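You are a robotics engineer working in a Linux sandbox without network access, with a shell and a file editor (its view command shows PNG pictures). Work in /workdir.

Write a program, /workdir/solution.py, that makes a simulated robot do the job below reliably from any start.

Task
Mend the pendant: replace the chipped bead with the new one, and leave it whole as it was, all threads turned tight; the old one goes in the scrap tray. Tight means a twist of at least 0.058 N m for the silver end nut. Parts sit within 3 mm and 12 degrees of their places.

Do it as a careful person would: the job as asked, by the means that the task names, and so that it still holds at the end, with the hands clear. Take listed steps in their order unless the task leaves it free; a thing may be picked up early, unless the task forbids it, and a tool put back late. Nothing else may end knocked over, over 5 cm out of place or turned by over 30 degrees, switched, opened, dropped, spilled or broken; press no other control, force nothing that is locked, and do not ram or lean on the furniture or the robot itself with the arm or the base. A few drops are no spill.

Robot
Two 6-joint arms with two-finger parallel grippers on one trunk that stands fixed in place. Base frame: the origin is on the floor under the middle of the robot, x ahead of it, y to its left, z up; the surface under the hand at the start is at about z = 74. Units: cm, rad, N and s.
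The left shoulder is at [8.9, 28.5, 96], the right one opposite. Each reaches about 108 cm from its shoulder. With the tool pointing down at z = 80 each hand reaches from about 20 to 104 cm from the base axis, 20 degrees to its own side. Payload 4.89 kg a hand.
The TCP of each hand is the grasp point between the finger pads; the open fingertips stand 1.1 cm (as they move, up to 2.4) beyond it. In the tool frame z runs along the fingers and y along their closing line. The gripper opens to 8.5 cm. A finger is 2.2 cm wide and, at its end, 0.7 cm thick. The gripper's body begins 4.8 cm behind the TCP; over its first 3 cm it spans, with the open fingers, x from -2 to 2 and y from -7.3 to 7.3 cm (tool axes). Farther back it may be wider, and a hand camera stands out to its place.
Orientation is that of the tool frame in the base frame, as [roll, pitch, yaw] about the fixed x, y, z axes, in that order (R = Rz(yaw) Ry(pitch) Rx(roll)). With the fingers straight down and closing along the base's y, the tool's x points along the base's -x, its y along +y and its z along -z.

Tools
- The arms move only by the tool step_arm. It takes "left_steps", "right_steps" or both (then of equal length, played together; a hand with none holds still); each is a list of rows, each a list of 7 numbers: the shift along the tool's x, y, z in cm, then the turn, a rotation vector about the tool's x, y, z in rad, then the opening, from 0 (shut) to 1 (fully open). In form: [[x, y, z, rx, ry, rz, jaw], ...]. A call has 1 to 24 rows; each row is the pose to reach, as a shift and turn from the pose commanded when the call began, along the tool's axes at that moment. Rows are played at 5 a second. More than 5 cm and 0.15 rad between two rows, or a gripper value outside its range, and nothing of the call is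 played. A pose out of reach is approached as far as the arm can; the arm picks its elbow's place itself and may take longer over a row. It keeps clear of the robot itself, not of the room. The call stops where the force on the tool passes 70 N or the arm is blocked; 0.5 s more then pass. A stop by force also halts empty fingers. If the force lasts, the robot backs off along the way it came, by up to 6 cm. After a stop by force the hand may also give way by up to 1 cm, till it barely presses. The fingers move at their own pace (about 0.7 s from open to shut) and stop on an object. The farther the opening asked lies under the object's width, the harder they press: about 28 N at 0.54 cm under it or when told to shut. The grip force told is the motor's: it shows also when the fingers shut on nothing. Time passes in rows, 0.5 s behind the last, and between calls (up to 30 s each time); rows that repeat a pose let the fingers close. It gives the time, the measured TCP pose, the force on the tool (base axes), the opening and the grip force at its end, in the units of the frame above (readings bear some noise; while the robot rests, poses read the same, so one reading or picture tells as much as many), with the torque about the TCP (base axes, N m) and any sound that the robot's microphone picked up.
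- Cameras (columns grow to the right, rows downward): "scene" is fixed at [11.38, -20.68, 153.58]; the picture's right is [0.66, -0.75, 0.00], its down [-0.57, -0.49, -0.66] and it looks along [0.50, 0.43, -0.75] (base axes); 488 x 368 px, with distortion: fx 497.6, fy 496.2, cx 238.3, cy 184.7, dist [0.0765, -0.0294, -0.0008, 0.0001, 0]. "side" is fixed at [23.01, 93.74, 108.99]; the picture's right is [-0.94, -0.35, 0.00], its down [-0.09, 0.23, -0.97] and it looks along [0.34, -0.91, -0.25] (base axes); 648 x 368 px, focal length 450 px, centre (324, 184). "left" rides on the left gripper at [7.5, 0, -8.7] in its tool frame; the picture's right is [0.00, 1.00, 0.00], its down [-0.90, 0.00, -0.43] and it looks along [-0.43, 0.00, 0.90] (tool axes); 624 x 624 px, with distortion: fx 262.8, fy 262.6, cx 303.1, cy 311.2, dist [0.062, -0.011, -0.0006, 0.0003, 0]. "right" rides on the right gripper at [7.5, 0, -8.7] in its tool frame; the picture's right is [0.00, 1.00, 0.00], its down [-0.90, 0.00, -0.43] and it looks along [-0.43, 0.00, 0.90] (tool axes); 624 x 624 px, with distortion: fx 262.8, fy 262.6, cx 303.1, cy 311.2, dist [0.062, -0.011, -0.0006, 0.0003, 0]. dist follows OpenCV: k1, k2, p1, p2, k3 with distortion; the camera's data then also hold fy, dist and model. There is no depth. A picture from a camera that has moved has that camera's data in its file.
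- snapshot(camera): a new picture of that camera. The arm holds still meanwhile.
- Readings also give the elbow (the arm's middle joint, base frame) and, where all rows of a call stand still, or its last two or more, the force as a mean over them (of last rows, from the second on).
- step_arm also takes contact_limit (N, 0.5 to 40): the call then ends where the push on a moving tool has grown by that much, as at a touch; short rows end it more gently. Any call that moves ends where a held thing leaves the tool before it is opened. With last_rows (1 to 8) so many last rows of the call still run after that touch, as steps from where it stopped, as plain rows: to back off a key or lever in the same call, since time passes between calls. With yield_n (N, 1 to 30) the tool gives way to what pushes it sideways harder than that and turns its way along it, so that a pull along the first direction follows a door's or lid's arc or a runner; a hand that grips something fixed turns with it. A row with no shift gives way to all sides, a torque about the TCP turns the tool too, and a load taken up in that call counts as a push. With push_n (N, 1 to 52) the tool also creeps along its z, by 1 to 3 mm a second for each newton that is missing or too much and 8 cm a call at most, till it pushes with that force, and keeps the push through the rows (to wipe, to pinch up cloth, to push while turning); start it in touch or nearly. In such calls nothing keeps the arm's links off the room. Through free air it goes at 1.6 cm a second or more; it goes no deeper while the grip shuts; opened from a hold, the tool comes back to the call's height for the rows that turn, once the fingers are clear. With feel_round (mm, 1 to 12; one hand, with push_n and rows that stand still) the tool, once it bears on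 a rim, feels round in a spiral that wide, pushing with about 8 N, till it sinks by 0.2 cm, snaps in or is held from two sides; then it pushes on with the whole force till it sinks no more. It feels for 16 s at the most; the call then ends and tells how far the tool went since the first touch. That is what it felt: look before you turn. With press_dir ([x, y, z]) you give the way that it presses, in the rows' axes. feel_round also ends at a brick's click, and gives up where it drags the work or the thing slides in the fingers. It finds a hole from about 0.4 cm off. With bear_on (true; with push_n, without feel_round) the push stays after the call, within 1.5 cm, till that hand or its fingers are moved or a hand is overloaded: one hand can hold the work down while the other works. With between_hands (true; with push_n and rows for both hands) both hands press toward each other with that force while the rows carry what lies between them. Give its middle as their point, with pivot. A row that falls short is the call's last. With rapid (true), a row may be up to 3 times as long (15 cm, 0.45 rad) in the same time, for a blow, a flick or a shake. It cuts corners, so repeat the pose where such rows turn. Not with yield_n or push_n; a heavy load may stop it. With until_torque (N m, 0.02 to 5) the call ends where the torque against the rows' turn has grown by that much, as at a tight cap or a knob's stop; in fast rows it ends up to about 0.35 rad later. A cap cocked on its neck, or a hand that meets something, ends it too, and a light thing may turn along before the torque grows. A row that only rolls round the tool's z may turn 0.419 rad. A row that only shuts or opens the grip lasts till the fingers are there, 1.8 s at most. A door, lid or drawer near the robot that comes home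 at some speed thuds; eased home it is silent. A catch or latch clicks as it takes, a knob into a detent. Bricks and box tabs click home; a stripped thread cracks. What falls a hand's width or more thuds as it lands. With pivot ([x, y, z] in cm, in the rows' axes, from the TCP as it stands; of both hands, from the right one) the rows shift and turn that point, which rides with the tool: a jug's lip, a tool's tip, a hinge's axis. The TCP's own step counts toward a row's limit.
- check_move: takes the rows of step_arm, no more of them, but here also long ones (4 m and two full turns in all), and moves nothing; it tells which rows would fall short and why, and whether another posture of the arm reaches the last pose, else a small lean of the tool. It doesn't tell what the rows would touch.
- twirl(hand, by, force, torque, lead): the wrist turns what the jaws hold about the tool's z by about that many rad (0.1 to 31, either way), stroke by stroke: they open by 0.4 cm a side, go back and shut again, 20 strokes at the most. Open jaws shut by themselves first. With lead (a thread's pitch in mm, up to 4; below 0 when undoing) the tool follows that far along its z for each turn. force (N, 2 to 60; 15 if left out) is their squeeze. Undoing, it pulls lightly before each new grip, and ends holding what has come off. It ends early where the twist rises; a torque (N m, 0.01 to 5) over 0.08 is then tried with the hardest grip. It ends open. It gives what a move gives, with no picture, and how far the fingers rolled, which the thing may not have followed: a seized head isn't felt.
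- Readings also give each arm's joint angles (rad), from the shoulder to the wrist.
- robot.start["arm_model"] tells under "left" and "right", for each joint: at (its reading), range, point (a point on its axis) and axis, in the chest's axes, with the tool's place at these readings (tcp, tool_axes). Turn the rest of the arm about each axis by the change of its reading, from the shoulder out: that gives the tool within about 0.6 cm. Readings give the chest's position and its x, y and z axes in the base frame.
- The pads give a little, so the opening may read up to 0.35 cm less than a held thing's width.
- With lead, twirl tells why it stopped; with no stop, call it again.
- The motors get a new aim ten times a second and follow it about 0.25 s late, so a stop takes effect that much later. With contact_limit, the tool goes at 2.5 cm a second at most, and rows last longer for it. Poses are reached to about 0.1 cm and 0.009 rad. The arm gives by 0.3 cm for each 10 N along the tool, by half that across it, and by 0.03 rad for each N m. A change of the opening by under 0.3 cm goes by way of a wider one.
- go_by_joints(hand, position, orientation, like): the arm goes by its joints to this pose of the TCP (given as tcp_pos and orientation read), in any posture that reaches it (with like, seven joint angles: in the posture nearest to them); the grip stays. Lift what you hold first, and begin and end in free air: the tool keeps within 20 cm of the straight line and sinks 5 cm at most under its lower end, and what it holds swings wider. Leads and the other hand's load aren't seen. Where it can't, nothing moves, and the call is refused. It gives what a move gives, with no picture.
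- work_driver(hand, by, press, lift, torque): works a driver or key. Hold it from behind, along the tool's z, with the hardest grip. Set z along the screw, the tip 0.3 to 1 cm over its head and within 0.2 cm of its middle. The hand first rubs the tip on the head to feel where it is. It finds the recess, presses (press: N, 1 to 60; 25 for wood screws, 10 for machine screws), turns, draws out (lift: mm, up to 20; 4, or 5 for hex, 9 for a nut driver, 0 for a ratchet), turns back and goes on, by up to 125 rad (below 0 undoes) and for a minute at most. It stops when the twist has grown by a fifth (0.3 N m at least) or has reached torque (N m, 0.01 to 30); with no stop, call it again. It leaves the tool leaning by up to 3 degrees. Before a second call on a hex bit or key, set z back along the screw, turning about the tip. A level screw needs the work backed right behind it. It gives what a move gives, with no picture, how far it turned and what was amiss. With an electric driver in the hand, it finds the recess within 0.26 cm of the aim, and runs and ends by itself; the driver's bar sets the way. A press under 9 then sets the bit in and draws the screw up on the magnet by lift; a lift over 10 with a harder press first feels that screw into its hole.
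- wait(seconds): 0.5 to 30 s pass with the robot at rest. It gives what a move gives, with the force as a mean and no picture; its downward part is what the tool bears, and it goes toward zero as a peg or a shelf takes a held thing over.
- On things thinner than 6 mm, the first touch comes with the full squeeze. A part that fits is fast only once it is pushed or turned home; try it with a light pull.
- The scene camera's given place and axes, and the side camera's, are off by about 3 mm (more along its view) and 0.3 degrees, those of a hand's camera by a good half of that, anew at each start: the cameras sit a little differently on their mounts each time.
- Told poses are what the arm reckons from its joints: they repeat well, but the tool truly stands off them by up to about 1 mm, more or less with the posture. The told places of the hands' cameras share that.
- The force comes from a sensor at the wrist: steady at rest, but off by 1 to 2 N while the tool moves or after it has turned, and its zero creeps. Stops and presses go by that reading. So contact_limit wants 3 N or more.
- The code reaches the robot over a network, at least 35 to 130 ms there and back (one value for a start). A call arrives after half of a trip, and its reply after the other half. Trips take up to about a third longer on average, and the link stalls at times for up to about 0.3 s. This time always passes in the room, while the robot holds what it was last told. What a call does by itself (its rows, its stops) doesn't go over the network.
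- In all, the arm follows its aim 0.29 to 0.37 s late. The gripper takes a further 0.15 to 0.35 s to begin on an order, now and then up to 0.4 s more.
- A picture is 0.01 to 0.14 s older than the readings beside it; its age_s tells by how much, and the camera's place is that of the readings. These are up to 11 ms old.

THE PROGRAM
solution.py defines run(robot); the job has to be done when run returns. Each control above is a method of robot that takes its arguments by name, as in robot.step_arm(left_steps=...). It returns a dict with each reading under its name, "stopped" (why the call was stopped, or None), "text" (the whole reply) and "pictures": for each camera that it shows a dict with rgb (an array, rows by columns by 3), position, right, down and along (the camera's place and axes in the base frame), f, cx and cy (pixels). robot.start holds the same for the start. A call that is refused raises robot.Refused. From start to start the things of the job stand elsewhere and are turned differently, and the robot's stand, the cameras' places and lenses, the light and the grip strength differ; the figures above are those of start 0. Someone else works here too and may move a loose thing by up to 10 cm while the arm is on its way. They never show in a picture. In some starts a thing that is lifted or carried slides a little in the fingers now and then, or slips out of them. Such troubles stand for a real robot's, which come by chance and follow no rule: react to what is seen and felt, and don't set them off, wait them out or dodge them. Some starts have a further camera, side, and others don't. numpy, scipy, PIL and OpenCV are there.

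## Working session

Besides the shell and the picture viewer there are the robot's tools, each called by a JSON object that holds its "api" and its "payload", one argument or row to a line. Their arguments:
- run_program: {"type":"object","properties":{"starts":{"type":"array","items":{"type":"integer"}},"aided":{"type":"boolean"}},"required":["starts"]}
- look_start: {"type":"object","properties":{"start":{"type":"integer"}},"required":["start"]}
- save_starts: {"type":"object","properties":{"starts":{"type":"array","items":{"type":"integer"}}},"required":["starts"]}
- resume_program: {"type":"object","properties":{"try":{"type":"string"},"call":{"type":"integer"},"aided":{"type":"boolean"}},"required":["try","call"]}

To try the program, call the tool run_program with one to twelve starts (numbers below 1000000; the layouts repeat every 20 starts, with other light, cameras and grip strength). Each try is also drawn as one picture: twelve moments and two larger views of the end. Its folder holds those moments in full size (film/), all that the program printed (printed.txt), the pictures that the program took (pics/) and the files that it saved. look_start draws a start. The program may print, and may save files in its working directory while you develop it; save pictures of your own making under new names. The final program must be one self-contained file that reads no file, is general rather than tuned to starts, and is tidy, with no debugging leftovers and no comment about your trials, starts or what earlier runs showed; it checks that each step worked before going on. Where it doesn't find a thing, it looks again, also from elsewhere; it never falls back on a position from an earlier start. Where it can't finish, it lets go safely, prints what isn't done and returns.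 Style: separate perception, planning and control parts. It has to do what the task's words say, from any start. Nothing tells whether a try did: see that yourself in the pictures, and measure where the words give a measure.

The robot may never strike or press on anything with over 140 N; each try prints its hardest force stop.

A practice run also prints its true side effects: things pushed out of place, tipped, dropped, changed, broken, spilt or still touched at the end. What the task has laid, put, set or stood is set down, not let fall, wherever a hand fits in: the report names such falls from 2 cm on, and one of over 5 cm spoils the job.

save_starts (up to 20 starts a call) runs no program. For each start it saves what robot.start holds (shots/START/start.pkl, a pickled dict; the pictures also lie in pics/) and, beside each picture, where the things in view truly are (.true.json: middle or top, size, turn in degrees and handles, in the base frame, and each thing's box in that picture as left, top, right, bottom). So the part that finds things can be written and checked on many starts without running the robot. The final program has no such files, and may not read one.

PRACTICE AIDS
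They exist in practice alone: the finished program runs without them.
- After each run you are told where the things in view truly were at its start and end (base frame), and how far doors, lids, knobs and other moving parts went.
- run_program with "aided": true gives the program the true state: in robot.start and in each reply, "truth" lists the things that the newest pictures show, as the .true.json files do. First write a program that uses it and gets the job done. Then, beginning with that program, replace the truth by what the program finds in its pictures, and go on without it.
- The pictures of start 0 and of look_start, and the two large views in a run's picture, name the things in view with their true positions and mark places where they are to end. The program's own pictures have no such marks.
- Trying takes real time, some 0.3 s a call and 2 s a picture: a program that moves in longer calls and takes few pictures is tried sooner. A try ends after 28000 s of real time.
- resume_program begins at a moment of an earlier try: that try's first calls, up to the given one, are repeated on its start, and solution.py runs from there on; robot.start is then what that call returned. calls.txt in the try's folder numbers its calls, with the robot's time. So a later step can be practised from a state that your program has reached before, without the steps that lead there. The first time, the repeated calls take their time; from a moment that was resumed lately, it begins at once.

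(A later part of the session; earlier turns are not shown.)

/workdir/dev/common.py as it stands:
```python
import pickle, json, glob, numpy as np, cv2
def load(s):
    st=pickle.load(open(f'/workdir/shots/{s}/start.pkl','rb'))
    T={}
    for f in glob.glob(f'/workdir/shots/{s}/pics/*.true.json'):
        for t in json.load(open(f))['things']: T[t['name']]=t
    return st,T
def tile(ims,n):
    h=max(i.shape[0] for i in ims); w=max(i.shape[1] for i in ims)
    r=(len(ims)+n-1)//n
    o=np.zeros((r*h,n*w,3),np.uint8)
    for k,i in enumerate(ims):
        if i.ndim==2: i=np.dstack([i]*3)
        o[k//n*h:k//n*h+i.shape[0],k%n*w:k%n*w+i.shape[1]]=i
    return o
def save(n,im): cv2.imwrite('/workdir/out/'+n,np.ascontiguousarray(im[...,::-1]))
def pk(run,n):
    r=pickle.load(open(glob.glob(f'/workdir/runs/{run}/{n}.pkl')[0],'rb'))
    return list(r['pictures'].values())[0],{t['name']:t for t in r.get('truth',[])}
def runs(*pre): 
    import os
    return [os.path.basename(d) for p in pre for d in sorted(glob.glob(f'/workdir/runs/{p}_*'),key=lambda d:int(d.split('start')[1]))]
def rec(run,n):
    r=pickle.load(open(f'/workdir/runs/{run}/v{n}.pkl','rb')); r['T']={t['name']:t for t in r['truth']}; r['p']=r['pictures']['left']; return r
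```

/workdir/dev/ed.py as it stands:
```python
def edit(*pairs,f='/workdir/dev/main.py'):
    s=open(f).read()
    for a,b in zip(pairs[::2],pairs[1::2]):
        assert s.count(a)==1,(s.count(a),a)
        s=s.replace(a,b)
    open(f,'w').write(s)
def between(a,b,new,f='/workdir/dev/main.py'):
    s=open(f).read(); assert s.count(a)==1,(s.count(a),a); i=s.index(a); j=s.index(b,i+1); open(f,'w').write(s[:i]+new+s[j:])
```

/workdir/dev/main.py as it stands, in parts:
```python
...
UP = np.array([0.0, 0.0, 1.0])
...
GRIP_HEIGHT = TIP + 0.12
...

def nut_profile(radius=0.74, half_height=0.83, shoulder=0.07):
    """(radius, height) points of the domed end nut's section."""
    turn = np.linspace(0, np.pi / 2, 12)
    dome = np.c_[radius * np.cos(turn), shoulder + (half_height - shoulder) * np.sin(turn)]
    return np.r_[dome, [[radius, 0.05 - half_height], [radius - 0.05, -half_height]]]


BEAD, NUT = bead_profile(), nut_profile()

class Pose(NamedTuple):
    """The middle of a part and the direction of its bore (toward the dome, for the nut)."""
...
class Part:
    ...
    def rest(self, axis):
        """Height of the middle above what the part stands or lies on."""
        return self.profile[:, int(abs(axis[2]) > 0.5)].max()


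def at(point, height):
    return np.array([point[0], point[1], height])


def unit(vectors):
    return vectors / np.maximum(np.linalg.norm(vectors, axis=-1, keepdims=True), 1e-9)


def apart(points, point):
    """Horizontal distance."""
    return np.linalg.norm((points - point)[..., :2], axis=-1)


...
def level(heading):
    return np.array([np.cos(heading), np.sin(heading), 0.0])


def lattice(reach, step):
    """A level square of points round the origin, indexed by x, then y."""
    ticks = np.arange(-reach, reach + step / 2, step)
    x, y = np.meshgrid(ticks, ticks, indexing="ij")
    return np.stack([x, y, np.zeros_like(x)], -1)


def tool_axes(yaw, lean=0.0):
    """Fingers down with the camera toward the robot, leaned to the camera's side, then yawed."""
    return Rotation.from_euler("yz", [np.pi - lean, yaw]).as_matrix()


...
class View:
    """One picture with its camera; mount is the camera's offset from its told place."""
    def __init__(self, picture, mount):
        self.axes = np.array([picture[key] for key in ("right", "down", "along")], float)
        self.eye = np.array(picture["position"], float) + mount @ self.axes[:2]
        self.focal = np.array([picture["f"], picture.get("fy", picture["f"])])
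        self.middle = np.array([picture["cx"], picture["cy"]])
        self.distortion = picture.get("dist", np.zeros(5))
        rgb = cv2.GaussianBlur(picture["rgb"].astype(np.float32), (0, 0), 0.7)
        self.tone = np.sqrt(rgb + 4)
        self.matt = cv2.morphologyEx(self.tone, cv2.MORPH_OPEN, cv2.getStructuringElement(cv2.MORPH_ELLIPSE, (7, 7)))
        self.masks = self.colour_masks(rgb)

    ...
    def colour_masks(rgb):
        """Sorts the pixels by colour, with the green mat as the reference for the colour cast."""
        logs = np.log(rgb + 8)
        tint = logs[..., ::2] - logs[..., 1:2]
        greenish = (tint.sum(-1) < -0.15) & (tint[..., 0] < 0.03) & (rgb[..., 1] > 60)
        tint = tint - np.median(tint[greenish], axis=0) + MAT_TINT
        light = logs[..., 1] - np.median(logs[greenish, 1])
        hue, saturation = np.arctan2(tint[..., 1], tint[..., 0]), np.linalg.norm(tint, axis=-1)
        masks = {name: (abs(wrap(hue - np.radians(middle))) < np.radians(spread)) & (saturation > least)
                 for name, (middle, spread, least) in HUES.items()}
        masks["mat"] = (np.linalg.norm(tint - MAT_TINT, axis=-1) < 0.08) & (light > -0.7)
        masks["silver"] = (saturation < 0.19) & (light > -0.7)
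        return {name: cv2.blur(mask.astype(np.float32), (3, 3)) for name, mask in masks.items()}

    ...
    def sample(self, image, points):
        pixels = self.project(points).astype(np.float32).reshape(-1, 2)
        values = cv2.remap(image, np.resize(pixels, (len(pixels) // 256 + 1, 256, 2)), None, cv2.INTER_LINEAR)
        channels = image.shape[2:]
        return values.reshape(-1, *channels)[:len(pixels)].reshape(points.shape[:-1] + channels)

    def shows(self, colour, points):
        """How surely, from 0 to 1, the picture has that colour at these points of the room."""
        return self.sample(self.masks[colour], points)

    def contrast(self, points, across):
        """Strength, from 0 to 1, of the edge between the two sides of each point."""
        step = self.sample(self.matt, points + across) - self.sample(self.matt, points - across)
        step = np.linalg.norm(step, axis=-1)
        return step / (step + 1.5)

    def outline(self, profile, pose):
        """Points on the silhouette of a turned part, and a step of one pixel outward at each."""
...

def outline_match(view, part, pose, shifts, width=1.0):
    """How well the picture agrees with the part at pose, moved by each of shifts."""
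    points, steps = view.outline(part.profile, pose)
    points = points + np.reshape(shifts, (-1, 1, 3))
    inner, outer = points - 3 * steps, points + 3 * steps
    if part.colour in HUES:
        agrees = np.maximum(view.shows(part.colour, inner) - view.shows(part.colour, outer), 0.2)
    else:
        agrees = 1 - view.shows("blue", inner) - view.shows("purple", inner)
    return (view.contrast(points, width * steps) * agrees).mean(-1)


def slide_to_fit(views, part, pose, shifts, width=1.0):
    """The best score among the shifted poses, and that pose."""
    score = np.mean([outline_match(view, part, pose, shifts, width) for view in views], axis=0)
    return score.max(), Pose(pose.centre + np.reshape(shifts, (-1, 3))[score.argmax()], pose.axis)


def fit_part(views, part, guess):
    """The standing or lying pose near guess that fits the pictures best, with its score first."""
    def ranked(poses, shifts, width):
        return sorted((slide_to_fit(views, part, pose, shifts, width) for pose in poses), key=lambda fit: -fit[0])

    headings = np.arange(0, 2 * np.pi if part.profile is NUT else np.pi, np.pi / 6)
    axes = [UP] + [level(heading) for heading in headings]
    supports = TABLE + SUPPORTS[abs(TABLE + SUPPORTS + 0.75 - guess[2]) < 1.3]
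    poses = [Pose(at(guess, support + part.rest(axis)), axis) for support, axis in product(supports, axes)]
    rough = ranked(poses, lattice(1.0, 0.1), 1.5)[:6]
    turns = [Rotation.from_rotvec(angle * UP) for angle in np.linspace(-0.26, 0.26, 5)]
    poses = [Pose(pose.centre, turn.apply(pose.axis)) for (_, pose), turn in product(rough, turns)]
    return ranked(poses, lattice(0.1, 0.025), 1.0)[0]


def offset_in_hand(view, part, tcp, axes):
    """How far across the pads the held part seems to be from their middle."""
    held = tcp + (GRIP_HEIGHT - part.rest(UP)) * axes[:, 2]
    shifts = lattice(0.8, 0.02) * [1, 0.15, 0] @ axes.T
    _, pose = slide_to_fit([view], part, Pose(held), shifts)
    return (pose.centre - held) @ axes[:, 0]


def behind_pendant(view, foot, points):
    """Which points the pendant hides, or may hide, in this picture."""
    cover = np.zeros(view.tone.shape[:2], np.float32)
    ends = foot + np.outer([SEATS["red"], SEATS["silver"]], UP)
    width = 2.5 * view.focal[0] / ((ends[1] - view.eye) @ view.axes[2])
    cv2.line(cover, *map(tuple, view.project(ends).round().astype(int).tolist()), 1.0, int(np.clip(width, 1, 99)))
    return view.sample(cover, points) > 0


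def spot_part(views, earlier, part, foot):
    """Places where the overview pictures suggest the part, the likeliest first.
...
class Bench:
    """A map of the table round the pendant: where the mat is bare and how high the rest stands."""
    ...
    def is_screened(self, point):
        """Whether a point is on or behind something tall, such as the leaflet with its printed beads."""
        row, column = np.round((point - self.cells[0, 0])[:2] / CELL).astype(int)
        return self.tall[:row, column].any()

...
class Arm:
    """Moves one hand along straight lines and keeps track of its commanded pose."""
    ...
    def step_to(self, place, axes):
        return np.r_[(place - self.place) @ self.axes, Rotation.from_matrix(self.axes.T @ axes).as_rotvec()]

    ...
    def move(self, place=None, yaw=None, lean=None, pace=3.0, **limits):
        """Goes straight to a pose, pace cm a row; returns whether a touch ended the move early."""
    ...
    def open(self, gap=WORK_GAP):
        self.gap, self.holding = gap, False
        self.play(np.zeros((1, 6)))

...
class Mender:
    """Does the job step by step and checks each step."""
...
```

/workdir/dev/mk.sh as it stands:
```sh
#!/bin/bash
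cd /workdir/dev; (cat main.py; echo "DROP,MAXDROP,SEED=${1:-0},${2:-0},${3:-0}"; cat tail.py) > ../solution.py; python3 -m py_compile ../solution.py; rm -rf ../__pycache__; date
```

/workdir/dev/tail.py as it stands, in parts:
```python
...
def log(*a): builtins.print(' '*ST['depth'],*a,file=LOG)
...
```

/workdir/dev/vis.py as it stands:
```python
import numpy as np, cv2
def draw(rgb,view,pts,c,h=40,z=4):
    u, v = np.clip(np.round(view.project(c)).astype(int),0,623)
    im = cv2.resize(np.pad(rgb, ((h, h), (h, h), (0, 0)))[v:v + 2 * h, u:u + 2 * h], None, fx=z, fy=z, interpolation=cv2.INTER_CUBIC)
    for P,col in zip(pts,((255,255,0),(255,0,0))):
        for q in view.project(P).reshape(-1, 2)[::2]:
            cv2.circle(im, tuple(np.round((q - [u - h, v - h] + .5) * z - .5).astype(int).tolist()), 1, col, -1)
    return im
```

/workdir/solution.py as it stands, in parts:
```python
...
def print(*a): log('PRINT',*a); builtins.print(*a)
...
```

```bash
cd /workdir/runs; tail -n +6 015_start33/log.txt | head -5 | cut -c1-220; grep -B4 FAIL 015_start42/log.txt | cut -c1-260; cd ../dev; cat > data.py <<'E'
from common import *
import main as m
PARTS={'end nut':('silver',m.NUT),'new bead':('blue',m.BEAD),'purple bead':('purple',m.BEAD),'chipped bead':('blue',m.BEAD)}
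def cases(*pre):
    for r in runs(*pre):
        for l in open(f'/workdir/runs/{r}/log.txt'):
            if 'DATA' in l:
                name,n,ax,_=eval(l.split('DATA')[1]); R=[rec(r,n+i) for i in range(3)]; t=R[0]['T']['silver end nut' if name=='end nut' else name]
                if t['centre']!=R[2]['T'][t['name']]['centre']: continue
                a=m.UP if t['tilt']<45 else m.level(np.radians(t['yaw']+90))
                if ax is not None and a@ax<0: a=-a
                yield r,n,m.Part(name,*PARTS[name]),m.Pose(np.array(t['centre'])+[0,0,.03],a),R,ax is not None
E
cat > u3.py <<'E'
from data import *
from main import *
from vis import *
ims=[]
for r,n,part,pose,R,_ in cases('015'):
    if part.name!='end nut' or pose.axis[2]>.5 or n==30: continue
    for x in R[:2]:
        v=View(x['p'],x['mount']); c=pose.centre
        ims.append(draw(x['p']['rgb'],v,[],c,28))
        L=np.log(cv2.GaussianBlur(x['p']['rgb'].astype(np.float32),(0,0),1.)+8); t=L[...,::2]-L[...,1:2]
        bg=np.median(v.sample(t,c+1.6*np.array([level(a) for a in np.arange(0,6.2,.3)])),0)
        ims.append(draw(np.dstack([np.clip(np.linalg.norm(t-bg,axis=-1)*800,0,255).astype(np.uint8)]*3),v,[v.outline(NUT,pose)[0]],c,28))
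save('a.png',tile(ims[:40],8))
E
python3 u3.py
```

```text
   TOUCH 137.6 [35.85, 7.84, 78.09] [-0.2, -0.2, 1.5]
  140 put_down ( <end nut ([36.0, 7.8, 74.8], 0, -38.0)> [35.89  7.83 74.  ] [0. 0. 1.] (0.00 0.00 0.00)) -> EXC Slipped() @ [35.85, 7.84, 78.09] op 0.0 14.9
 140 park ( <end nut ([36.0, 7.8, 74.8], 0, -38.0)>) -> EXC Slipped() @ [35.85, 7.84, 78.09] op 0.0 14.9
 PRINT The end nut is not in the fingers; looking for it.
 141 after_slip ( <end nut ([36.0, 7.9, 74.8], 0, -38.0)>) -> None @ [35.85, 7.84, 78.08] op 3.0 0.1
  151 put_down ( <end nut ([31.1, 22.8, 74.8], 0, -73.0)> [31.2 22.9 74. ] [0. 0. 1.] (0.00 0.00 0.00)) -> True @ [31.15, 22.89, 80.52] op 2.95 0.0
 151 park ( <end nut ([31.1, 22.8, 74.8], 0, -73.0)>) -> True @ [31.15, 22.89, 80.52] op 2.95 0.0
 DATA ('end nut', 10, [0.0, 0.0, 1.0], ([31.1, 22.8, 74.8], 0, -73.0))
 171 stand_up ( <end nut ([31.1, 22.8, 74.8], 0, -73.0)> None) -> EXC Stuck('the arm did not get to where it was sent') @ [31.11, 25.68, 82.72] op 2.95 0.1
 FAIL Stuck('the arm did not get to where it was sent')
 DATA ('new bead', 13, [0.0, 0.0, 1.0], ([48.2, 16.9, 74.6], 0, 81.0))
  206 feel ( [32.2  28.9  75.82]) -> True @ [32.25, 28.91, 76.45] op 1.73 25.4
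 208 put_down ( <new bead ([32.3, 28.9, 74.6], 0, 70.0)> [32.2 28.9 74. ] [0. 0. 1.] (0 0 0)) -> True @ [32.18, 28.9, 80.47] op 3.04 0.0
 217 stand_up ( <new bead ([32.3, 28.9, 74.6], 0, 70.0)> None) -> EXC Stuck('the arm did not get to where it was sent') @ [32.28, 31.5, 79.35] op 3.04 0.0
 FAIL Stuck('the arm did not get to where it was sent')
```

View /workdir/out/a.png

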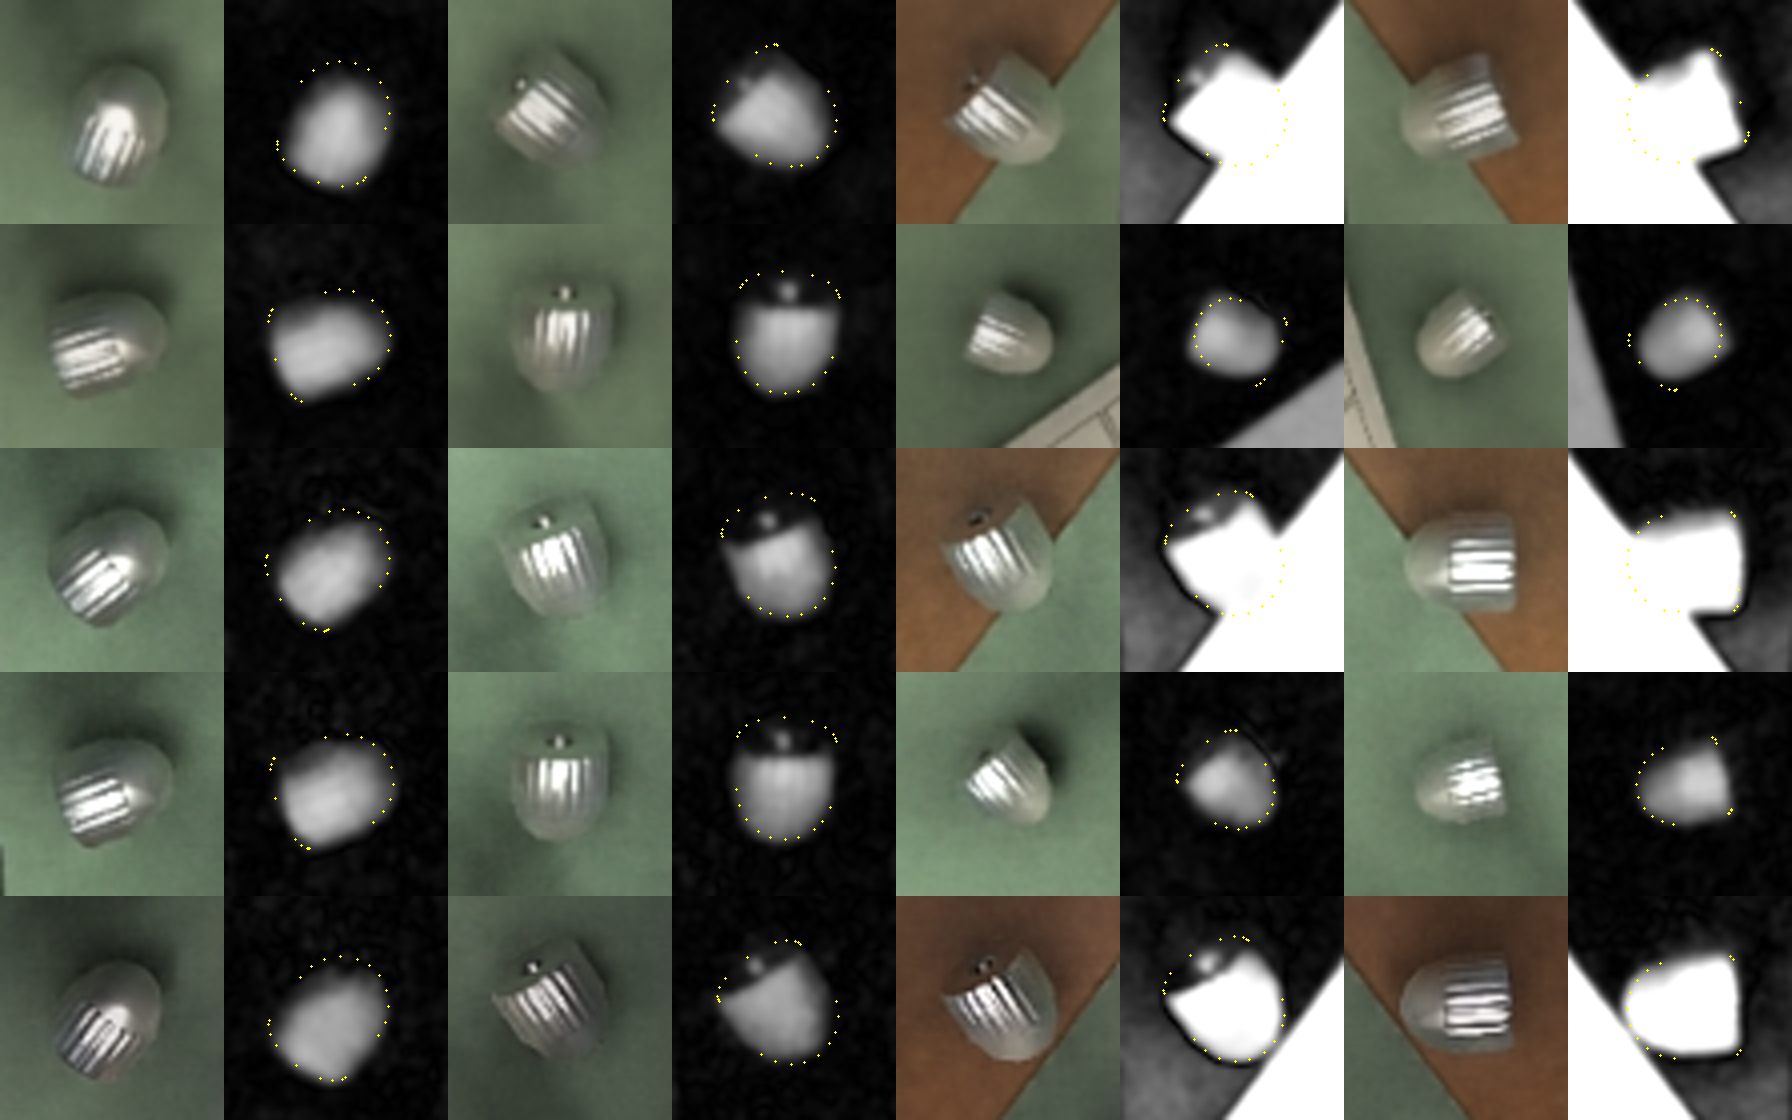

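```bash
cd /workdir/dev; cat > x16.py <<'E'
def _run(robot):
    M=Mender(robot); A=M.arm; idle=Arm(robot,'right'); idle.move(at(idle.place,112)); idle.move([40,-48,112],pace=4.5)
    A.move(at(A.place,106)); A.move([36,15,106]); A.move([36,15,92]); shown=set()
    for x in (22,26,30,34,38,42):
        row=[]
        for y in range(-10,45,6):
            s=''
            for yaw,lean in ((0,0),(1.57,.6),(1.57,-.6),(0,.6),(0,-.6)):
                p=np.array([x,y,74.8])-1.8*tool_axes(yaw,lean)[:,2]
                r=robot.check_move(left_steps=[[*map(float,A.step_to(q,tool_axes(yaw,lean))),.3] for q in (at(p,89.5),p)])
                t=r['text']; ok='short' not in t
                if t[:12] not in shown: shown.add(t[:12]); log({k:v for k,v in r.items() if k!='truth'})
                s+='.' if ok else 'X'
            row.append(s)
        log(x,' '.join(row))
E
./mk.sh; cat x16.py >> ../solution.py
python3 - <<'E'
from ed import *
edit('''        self.matt = cv2.morphologyEx(self.tone, cv2.MORPH_OPEN, cv2.getStructuringElement(cv2.MORPH_ELLIPSE, (7, 7)))
''','','self.sample(self.matt, points + across) - self.sample(self.matt, points - across)','self.sample(self.tone, points + across) - self.sample(self.tone, points - across)',
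'masks["silver"] = (saturation < 0.19) & (light > -0.7)','masks["silver"] = np.clip(1.1 - saturation / 0.27, 0, 1) * (light > -0.9)')
between('def outline_match','def slide_to_fit','''def bead_match(view, colour, pose, shifts, width):
    """How well a bead's outline lies on the edge of its colour, for each shift of the pose."""
    points, steps = view.outline(BEAD, pose)
    points = points + shifts
    agrees = view.shows(colour, points - 3 * steps) - view.shows(colour, points + 3 * steps)
    return (view.contrast(points, width * steps) * np.maximum(agrees, 0.2)).mean(-1)


def nut_surface(pose):
    """Small patches of the nut's surface: their middles, normals and areas."""
    along = np.r_[0, np.linalg.norm(np.diff(NUT, axis=0), axis=1).cumsum()]
    section = np.stack([np.interp(np.linspace(0, along[-1], 21), along, column) for column in NUT.T], -1)
    middle, tangent = (section[1:] + section[:-1]) / 2, np.diff(section, axis=0)
    turns = np.linspace(0, 2 * np.pi, 24, endpoint=False)
    spokes = Rotation.from_rotvec(np.outer(turns, pose.axis)).apply(unit(np.cross(pose.axis, [1, 0, 1])))[:, None]
    points = pose.centre + middle[:, :1] * spokes + middle[:, 1:] * pose.axis
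    normals = unit(tangent[:, 1:] * spokes - tangent[:, :1] * pose.axis)
    areas = np.tile(middle[:, 0] * turns[1] * np.linalg.norm(tangent, axis=1), len(turns))
    return points.reshape(-1, 3), normals.reshape(-1, 3), areas


RAMP=[.6,.45]
def nut_match(view, pose, shifts):
    """Correlation of the picture with a polished nut, which is grey only where it mirrors what is above."""
    points, normals, areas = nut_surface(pose)
    rays = unit(points - view.eye)
    facing = -(rays * normals).sum(-1)
    seen = facing > 0
    mirrored = (rays[:, 2] + 2 * facing * normals[:, 2])[seen]
    rim, steps = view.outline(NUT, pose)
    surround = np.r_[rim + 0.1 * unit(steps), rim + 0.35 * unit(steps)]
    weights = np.r_[(areas * facing)[seen], np.full(len(surround), 0.04)]
    weights /= weights.sum()
    expected = np.r_[np.clip(RAMP[0] * mirrored + RAMP[1], 0, 1), np.zeros(len(surround))]
    expected -= expected @ weights
    grey = view.shows("silver", np.r_[points[seen], surround] + shifts)
    grey = grey - (grey @ weights)[:, None]
    return grey @ (weights * expected) / np.sqrt((grey ** 2 @ weights + 0.02) * (expected ** 2 @ weights))


''')
between('def slide_to_fit','def fit_part','''def slide_to_fit(views, part, pose, shifts, width=1.0):
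    """The best score among the shifted poses, and that pose."""
    shifts = np.reshape(shifts, (-1, 1, 3))
    score = np.mean([nut_match(view, pose, shifts) if part.profile is NUT
                     else bead_match(view, part.colour, pose, shifts, width) for view in views], axis=0)
    return score.max(), Pose(pose.centre + shifts[score.argmax(), 0], pose.axis)


''')
between('def nut_profile','BEAD, NUT =','''def nut_profile(radius=0.74, half_height=0.83, shoulder=0.07, dome_radius=0.73):
    """(radius, height) points of the domed end nut's section, from the middle of its base to its top."""
    turn = np.linspace(0, np.pi / 2, 12)
    dome = np.c_[dome_radius * np.cos(turn), shoulder + (half_height - shoulder) * np.sin(turn)]
    return np.r_[[[0, -half_height], [radius, -half_height], [radius, shoulder - 0.05]], dome]


''')
between('def offset_in_hand','def behind_pendant','''def offset_in_hand(view, part, tcp, axes):
    """How far across the pads the held part seems to be from their middle."""
    points, steps = view.outline(part.profile, Pose(tcp + (GRIP_HEIGHT - part.rest(UP)) * axes[:, 2]))
    clear = abs(unit(steps) @ axes[:, 1]) < 0.8
    shifts = (lattice(0.8, 0.02) * [1, 0.15, 0]).reshape(-1, 1, 3)
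    return shifts[view.contrast(points[clear] + shifts @ axes.T, steps[clear]).mean(-1).argmax(), 0, 0]


''')
E
cat > u4.py <<'E'
from data import *
from main import *
from scipy.optimize import minimize
C=[(part,pose,[View(x['p'],x['mount']) for x in R]) for r,n,part,pose,R,k in cases('015') if part.profile is NUT and k]
C=[(p,slide_to_fit(V,p,q,lattice(.2,.03))[1],V) for p,q,V in C]
g=lattice(.03,.03).reshape(-1,1,3)
def f(x):
    m.NUT=nut_profile(x[0],.83,x[1],x[2]); m.RAMP[:]=x[3:5]
    return -np.mean([np.mean([nut_match(v,q,g) for v in V],0).max() for p,q,V in C])
x=np.array([.74,.07,.73,.6,.45]); print(f(x)); o=minimize(f,x,method='Nelder-Mead',options=dict(initial_simplex=np.r_[[x],x-np.eye(5)*.06],maxfev=250)); print(o.x.round(2),o.fun)
E
python3 u4.py
```

```text
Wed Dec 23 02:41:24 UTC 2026
-0.8276521675971859
[0.74 0.07 0.72 0.48 0.5 ] -0.8345086833411874
```

{"api": "run_program", "payload": {
  "starts": [42],
  "aided": true
}}

```text
start 42: the program ran to its end; ended at 29 s after 305 calls; force stops 0; side effects: none; picture: runs/016_start42/film.png
truly, at the start (base frame, cm): red bead middle [41.0, 21.0, 78.5], turned -90.0 degrees; orange bead middle [41.0, 21.0, 79.8], turned -90.0 degrees; green bead middle [41.0, 21.0, 81.1], turned -90.0 degrees; new bead middle [48.2, 16.9, 74.6], turned 81.0 degrees; purple bead middle [41.0, 21.0, 83.7], turned -90.0 degrees; silver end nut middle [41.0, 21.0, 85.2], turned -90.0 degrees; chipped bead middle [41.0, 21.0, 82.4], turned -90.0 degrees; barp scrap top [40.0, 2.0, 74.4], turned -90.0 degrees; leaflet middle [62.8, 16.1, 87.3], turned -91.0 degrees; scrap tray middle [40.0, 2.0, 75.1], turned -90.0 degrees; bead board middle [40.0, 38.0, 75.0], turned -90.0 degrees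; silver wire spool middle [82.0, -10.0, 75.3], turned 90.0 degrees
truly, at the end (base frame, cm): red bead middle [41.0, 21.0, 78.5], turned -90.0 degrees; orange bead middle [41.0, 21.0, 79.8], turned -90.0 degrees; green bead middle [41.0, 21.0, 81.1], turned -90.0 degrees; new bead middle [48.2, 16.9, 74.6], turned 81.0 degrees; purple bead middle [41.0, 21.0, 83.7], turned -90.0 degrees; silver end nut middle [41.0, 21.0, 85.2], turned -90.0 degrees; chipped bead middle [41.0, 21.0, 82.4], turned -90.0 degrees; barp scrap top [40.0, 2.0, 74.4], turned -90.0 degrees; scrap tray middle [40.0, 2.0, 75.1], turned -90.0 degrees; leaflet middle [62.8, 16.1, 87.3], turned -91.0 degrees; bead board middle [40.0, 38.0, 75.0], turned -90.0 degrees
```

```bash
cd /workdir; cut -c1-700 runs/016_start42/log.txt
```

```text
 {'stopped': None, 'text': 'every row is in reach', 'every row is in reach': '', 'pictures': {}}
 {'stopped': None, 'text': 'left hand would fall short: row 2 (row 2: the arm would meet the other arm; short by 9.4 cm and 0.0 rad; no clear posture reaches the last pose from here; it does with the tool turned by [-0.367, 0.314, 0.209] rad about the base axes)', 'left hand would fall short': 'row 2 (row 2: the arm would meet the other arm; short by 9.4 cm and 0.0 rad; no clear posture reaches the last pose from here; it does with the tool turned by [-0.367, 0.314, 0.209] rad about the base axes)', 'pictures': {}}
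 22 .XXX. .XXX. .XXX. .XXX. .XXX. XXXX. XXXX. XXXX. XXXX. XXXX.
 26 ...X. ...X. ...X. ..XX. ..XX. ..XX. X.XX. X.XX. XXXX. XXXX.
 30 ...X. ...X. ...X. ...X. ..XX. ..XX. ..XX. X.XX. X.XX. XX.X.
 34 ..... ..... ..... ..... ..... ...X. ...X. ...X. ...X. ...X.
 38 ..... ..... ..... ..... ..... ..... ...X. ...X. ...X. ...X.
 42 ..... ..... ..... ..... ..... ..... ...X. ...X. ...X. ...X.
```

```bash
cd /workdir/dev; python3 - <<'E'
from ed import *
edit('RAMP=[.6,.45]\n','','np.clip(RAMP[0] * mirrored + RAMP[1], 0, 1)','(1 + mirrored) / 2',
'''    return grey @ (weights * expected) / np.sqrt((grey ** 2 @ weights + 0.02) * (expected ** 2 @ weights))
''','''    likeness = grey @ (weights * expected) / np.sqrt((grey ** 2 @ weights + 0.02) * (expected ** 2 @ weights))
    inside = rim[::3] - 0.2 * unit(steps[::3]) + shifts
    return likeness - (view.shows("blue", inside) + view.shows("purple", inside)).mean(-1)
''')
E
cat > u5.py <<'E'
from data import *
from main import *
import sys,time
np.set_printoptions(precision=2,suppress=True)
rng=np.random.default_rng(0)
for r,n,part,pose,R,k in cases(*sys.argv[1:]):
    V=[View(x['p'],x['mount']) for x in R]; t=time.time()
    s,q=fit_part(V[:2],part,pose.centre+rng.uniform(-.4,.4,3))
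    up=slide_to_fit(V[:2],part,Pose(at(q.centre,q.centre[2]-part.rest(q.axis)+part.rest(UP))),lattice(.5,.03))[0]
    ly=[slide_to_fit(V[:2],part,Pose(at(q.centre,q.centre[2]-part.rest(q.axis)+part.rest(a)),a),lattice(.4,.04))[0] for a in ([level(h) for h in np.arange(0,6.2,.52)] if q.axis[2]>.5 else [-q.axis,np.cross(q.axis,UP)])]
    d=np.degrees(np.arccos(np.clip(q.axis@pose.axis,-1,1))); d=d if k and part.profile is NUT else min(d,180-d)
    print(r[9:],n,part.name[:6],'up' if pose.axis[2]>.5 else 'ly','z%.0f'%R[0]['tcp'][0][2],'%.2f'%s,q.centre-pose.centre,'%.0f deg'%d,'up %.2f alt %.2f'%(up,max(ly) if part.profile is NUT or len(ly)>2 else ly[1]),'3rd %.2f'%slide_to_fit(V[2:],part,q,lattice(.1,.02))[0], '' if part.profile is NUT else 'asnut %.2f'%fit_part(V[:2],Part('','silver',NUT),pose.centre)[0])
E
python3 u5.py 015
cat > u6.py <<'E'
from data import *
from main import *
np.set_printoptions(precision=1,suppress=True)
for r in runs('015'):
    for l in open(f'/workdir/runs/{r}/log.txt'):
        if 'SURVEY' in l:
            n=int(l.split()[-1]); R=[rec(r,n+i) for i in range(4)]; mt=R[0]['mount']; f=R[0]['foot']
            V=[View(x['p'],mt) for x in R]; E=[View(rec(r,1+i)['p'],mt) for i in range(4)]; B=Bench(V,f); out=[]
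            for name in (PARTS if 'all' in l else ['end nut']):
                c=R[3]['T']['silver end nut' if name=='end nut' else name]['centre']
                pl=[p for p in spot_part(V,E,Part(name,*PARTS[name]),f) if not B.is_screened(p)]
                d=[apart(p,np.array(c)) for p in pl]; i=int(np.argmin(d)) if d else None
                out.append(f'{name[:3]} {i}/{len(pl)} {pl[i]-c if d else ""}')
            print(r[9:],n,*out)
E
python3 u6.py
```

```text
21 10 end nu up z80 0.81 [0.01 0.04 0.  ] 0 deg up 0.81 alt 0.76 3rd 0.79 
21 17 end nu ly z80 0.87 [0.06 0.   0.01] 1 deg up 0.81 alt 0.84 3rd 0.87 
21 24 end nu ly z81 0.84 [ 0.04 -0.04 -0.19] 3 deg up 0.77 alt 0.82 3rd 0.82 
21 27 end nu ly z80 0.87 [-0.    0.    0.01] 0 deg up 0.81 alt 0.84 3rd 0.85 
21 30 end nu ly z80 0.87 [-0.06  0.03  0.01] 0 deg up 0.82 alt 0.84 3rd 0.87 
21 33 end nu up z80 0.80 [0.02 0.09 0.  ] 0 deg up 0.80 alt 0.74 3rd 0.79 
21 36 new be up z88 0.58 [0.06 0.01 0.02] 0 deg up 0.57 alt 0.56 3rd 0.59 asnut 0.07
21 39 new be ly z80 0.62 [ 0.05  0.01 -0.04] 2 deg up 0.43 alt 0.47 3rd 0.45 asnut 0.07
21 42 new be up z80 0.59 [0.09 0.01 0.02] 0 deg up 0.58 alt 0.50 3rd 0.56 asnut 0.04
21 49 end nu ly z86 0.84 [-0.27 -0.03  0.01] 9 deg up 0.74 alt 0.83 3rd 0.84 
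21 52 new be up z85 0.56 [0.08 0.06 0.02] 0 deg up 0.56 alt 0.53 3rd 0.56 asnut 0.08
21 55 purple up z85 0.49 [0.03 0.02 0.02] 0 deg up 0.49 alt 0.46 3rd 0.51 asnut 0.20
21 58 chippe up z90 0.38 [-0.09  0.01  0.36] 90 deg up 0.35 alt 0.37 3rd 0.36 asnut 0.46
25 10 end nu up z80 0.81 [0.11 0.08 0.  ] 0 deg up 0.81 alt 0.74 3rd 0.78 
25 17 end nu ly z80 0.87 [0.03 0.05 0.01] 0 deg up 0.82 alt 0.84 3rd 0.86 
25 24 end nu ly z81 0.86 [-0.01 -0.04 -0.19] 1 deg up 0.79 alt 0.82 3rd 0.84 
25 27 end nu ly z80 0.86 [0.04 0.04 0.01] 4 deg up 0.81 alt 0.84 3rd 0.86 
25 30 end nu ly z80 0.87 [-0.03  0.08  0.01] 0 deg up 0.81 alt 0.83 3rd 0.87 
25 33 end nu up z80 0.80 [0.04 0.05 0.  ] 0 deg up 0.80 alt 0.73 3rd 0.79 
25 36 new be up z80 0.58 [0.06 0.03 0.02] 0 deg up 0.58 alt 0.52 3rd 0.53 asnut 0.09
25 39 new be ly z80 0.63 [ 0.02  0.08 -0.04] 1 deg up 0.45 alt 0.49 3rd 0.51 asnut 0.07
25 46 end nu ly z85 0.85 [-0.04  0.04  0.01] 4 deg up 0.79 alt 0.84 3rd 0.84 
25 49 new be ly z80 0.62 [-0.02  0.03 -0.04] 4 deg up 0.44 alt 0.48 3rd 0.44 asnut 0.07
25 52 purple ly z80 0.50 [ 0.06  0.03 -0.04] 3 deg up 0.31 alt 0.31 3rd 0.45 asnut 0.11
25 55 chippe ly z85 0.34 [-0.7   0.81  0.36] 83 deg up 0.20 alt 0.21 3rd 0.31 asnut 0.45
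42 10 end nu up z80 0.78 [ 0.09 -0.    0.  ] 0 deg up 0.78 alt 0.71 3rd 0.70 
42 13 new be up z85 0.59 [-0.04 -0.03  0.02] 0 deg up 0.59 alt 0.56 3rd 0.59 asnut 0.08
42 20 end nu up z80 0.79 [0.05 0.02 0.  ] 0 deg up 0.79 alt 0.72 3rd 0.72 
42 23 new be up z80 0.59 [-0.04 -0.01  0.26] 90 deg up 0.56 alt 0.57 3rd 0.42 asnut 0.06
42 26 purple ly z86 0.50 [-0.   -0.11 -0.04] 4 deg up 0.34 alt 0.31 3rd 0.49 asnut 0.24
42 29 chippe ly z80 0.33 [-0.01 -0.   -0.04] 7 deg up 0.24 alt 0.31 3rd 0.28 asnut 0.58
51 10 end nu up z80 0.79 [ 0.07 -0.04  0.  ] 0 deg up 0.79 alt 0.74 3rd 0.77 
51 17 end nu ly z80 0.85 [ 0.02 -0.07  0.01] 1 deg up 0.78 alt 0.81 3rd 0.85 
51 24 end nu ly z81 0.87 [ 0.03 -0.09 -0.19] 2 deg up 0.78 alt 0.83 3rd 0.84 
51 27 end nu ly z80 0.85 [ 0.04 -0.01  0.01] 3 deg up 0.78 alt 0.83 3rd 0.83 
51 30 end nu ly z80 0.84 [0.06 0.05 0.01] 0 deg up 0.80 alt 0.81 3rd 0.86 
51 36 new be up z82 0.64 [ 0.03 -0.04  0.02] 0 deg up 0.64 alt 0.52 3rd 0.59 asnut 0.06
51 43 end nu up z80 0.80 [ 0.02 -0.07  0.  ] 0 deg up 0.80 alt 0.75 3rd 0.78 
51 46 new be up z80 0.60 [ 0.03 -0.01  0.02] 0 deg up 0.60 alt 0.47 3rd 0.54 asnut 0.06
51 49 purple ly z85 0.50 [ 0.03 -0.   -0.04] 0 deg up 0.37 alt 0.34 3rd 0.46 asnut 0.09
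51 52 chippe ly z80 0.37 [ 0.   -0.06 -0.04] 3 deg up 0.24 alt 0.25 3rd 0.32 asnut 0.49
21 13 end 0/11 [ 0.2 -0.2  0.1]
21 20 end 0/6 [ 0.1  0.1 -0.1]
21 45 end 0/18 [ 0.3 -0.1  0.1] new 0/3 [ 0.2 -0.1  0.2] pur 0/1 [ 0.  -0.   0.2] chi 1/3 [-0.   0.3  0.3]
25 13 end 0/40 [ 0.1 -0.2  0.1]
25 20 end 0/23 [-0.   0.2 -0.1]
25 42 end 1/31 [-0.1  0.1  0.1] new 0/2 [ 0.2  0.1 -0.1] pur 0/1 [ 0.   0.2 -0.1] chi 1/2 [-0.   0.3 -0.1]
42 16 end 1/10 [0.1 0.2 0. ] new 0/2 [-0.1 -0.2  0.2] pur 0/1 [-0.  -0.2 -0.1] chi 1/2 [-0.3 -0.1 -0.1]
51 13 end 0/13 [ 0.1 -0.4  0.1]
51 20 end 0/23 [ 0.  -0.  -0.1]
51 39 end 1/22 [ 0.2 -0.2  0. ] new 0/2 [ 0.1 -0.2  0.2] pur 0/1 [ 0.2  0.1 -0.1] chi 1/2 [-0.  -0.4 -0.1]
```

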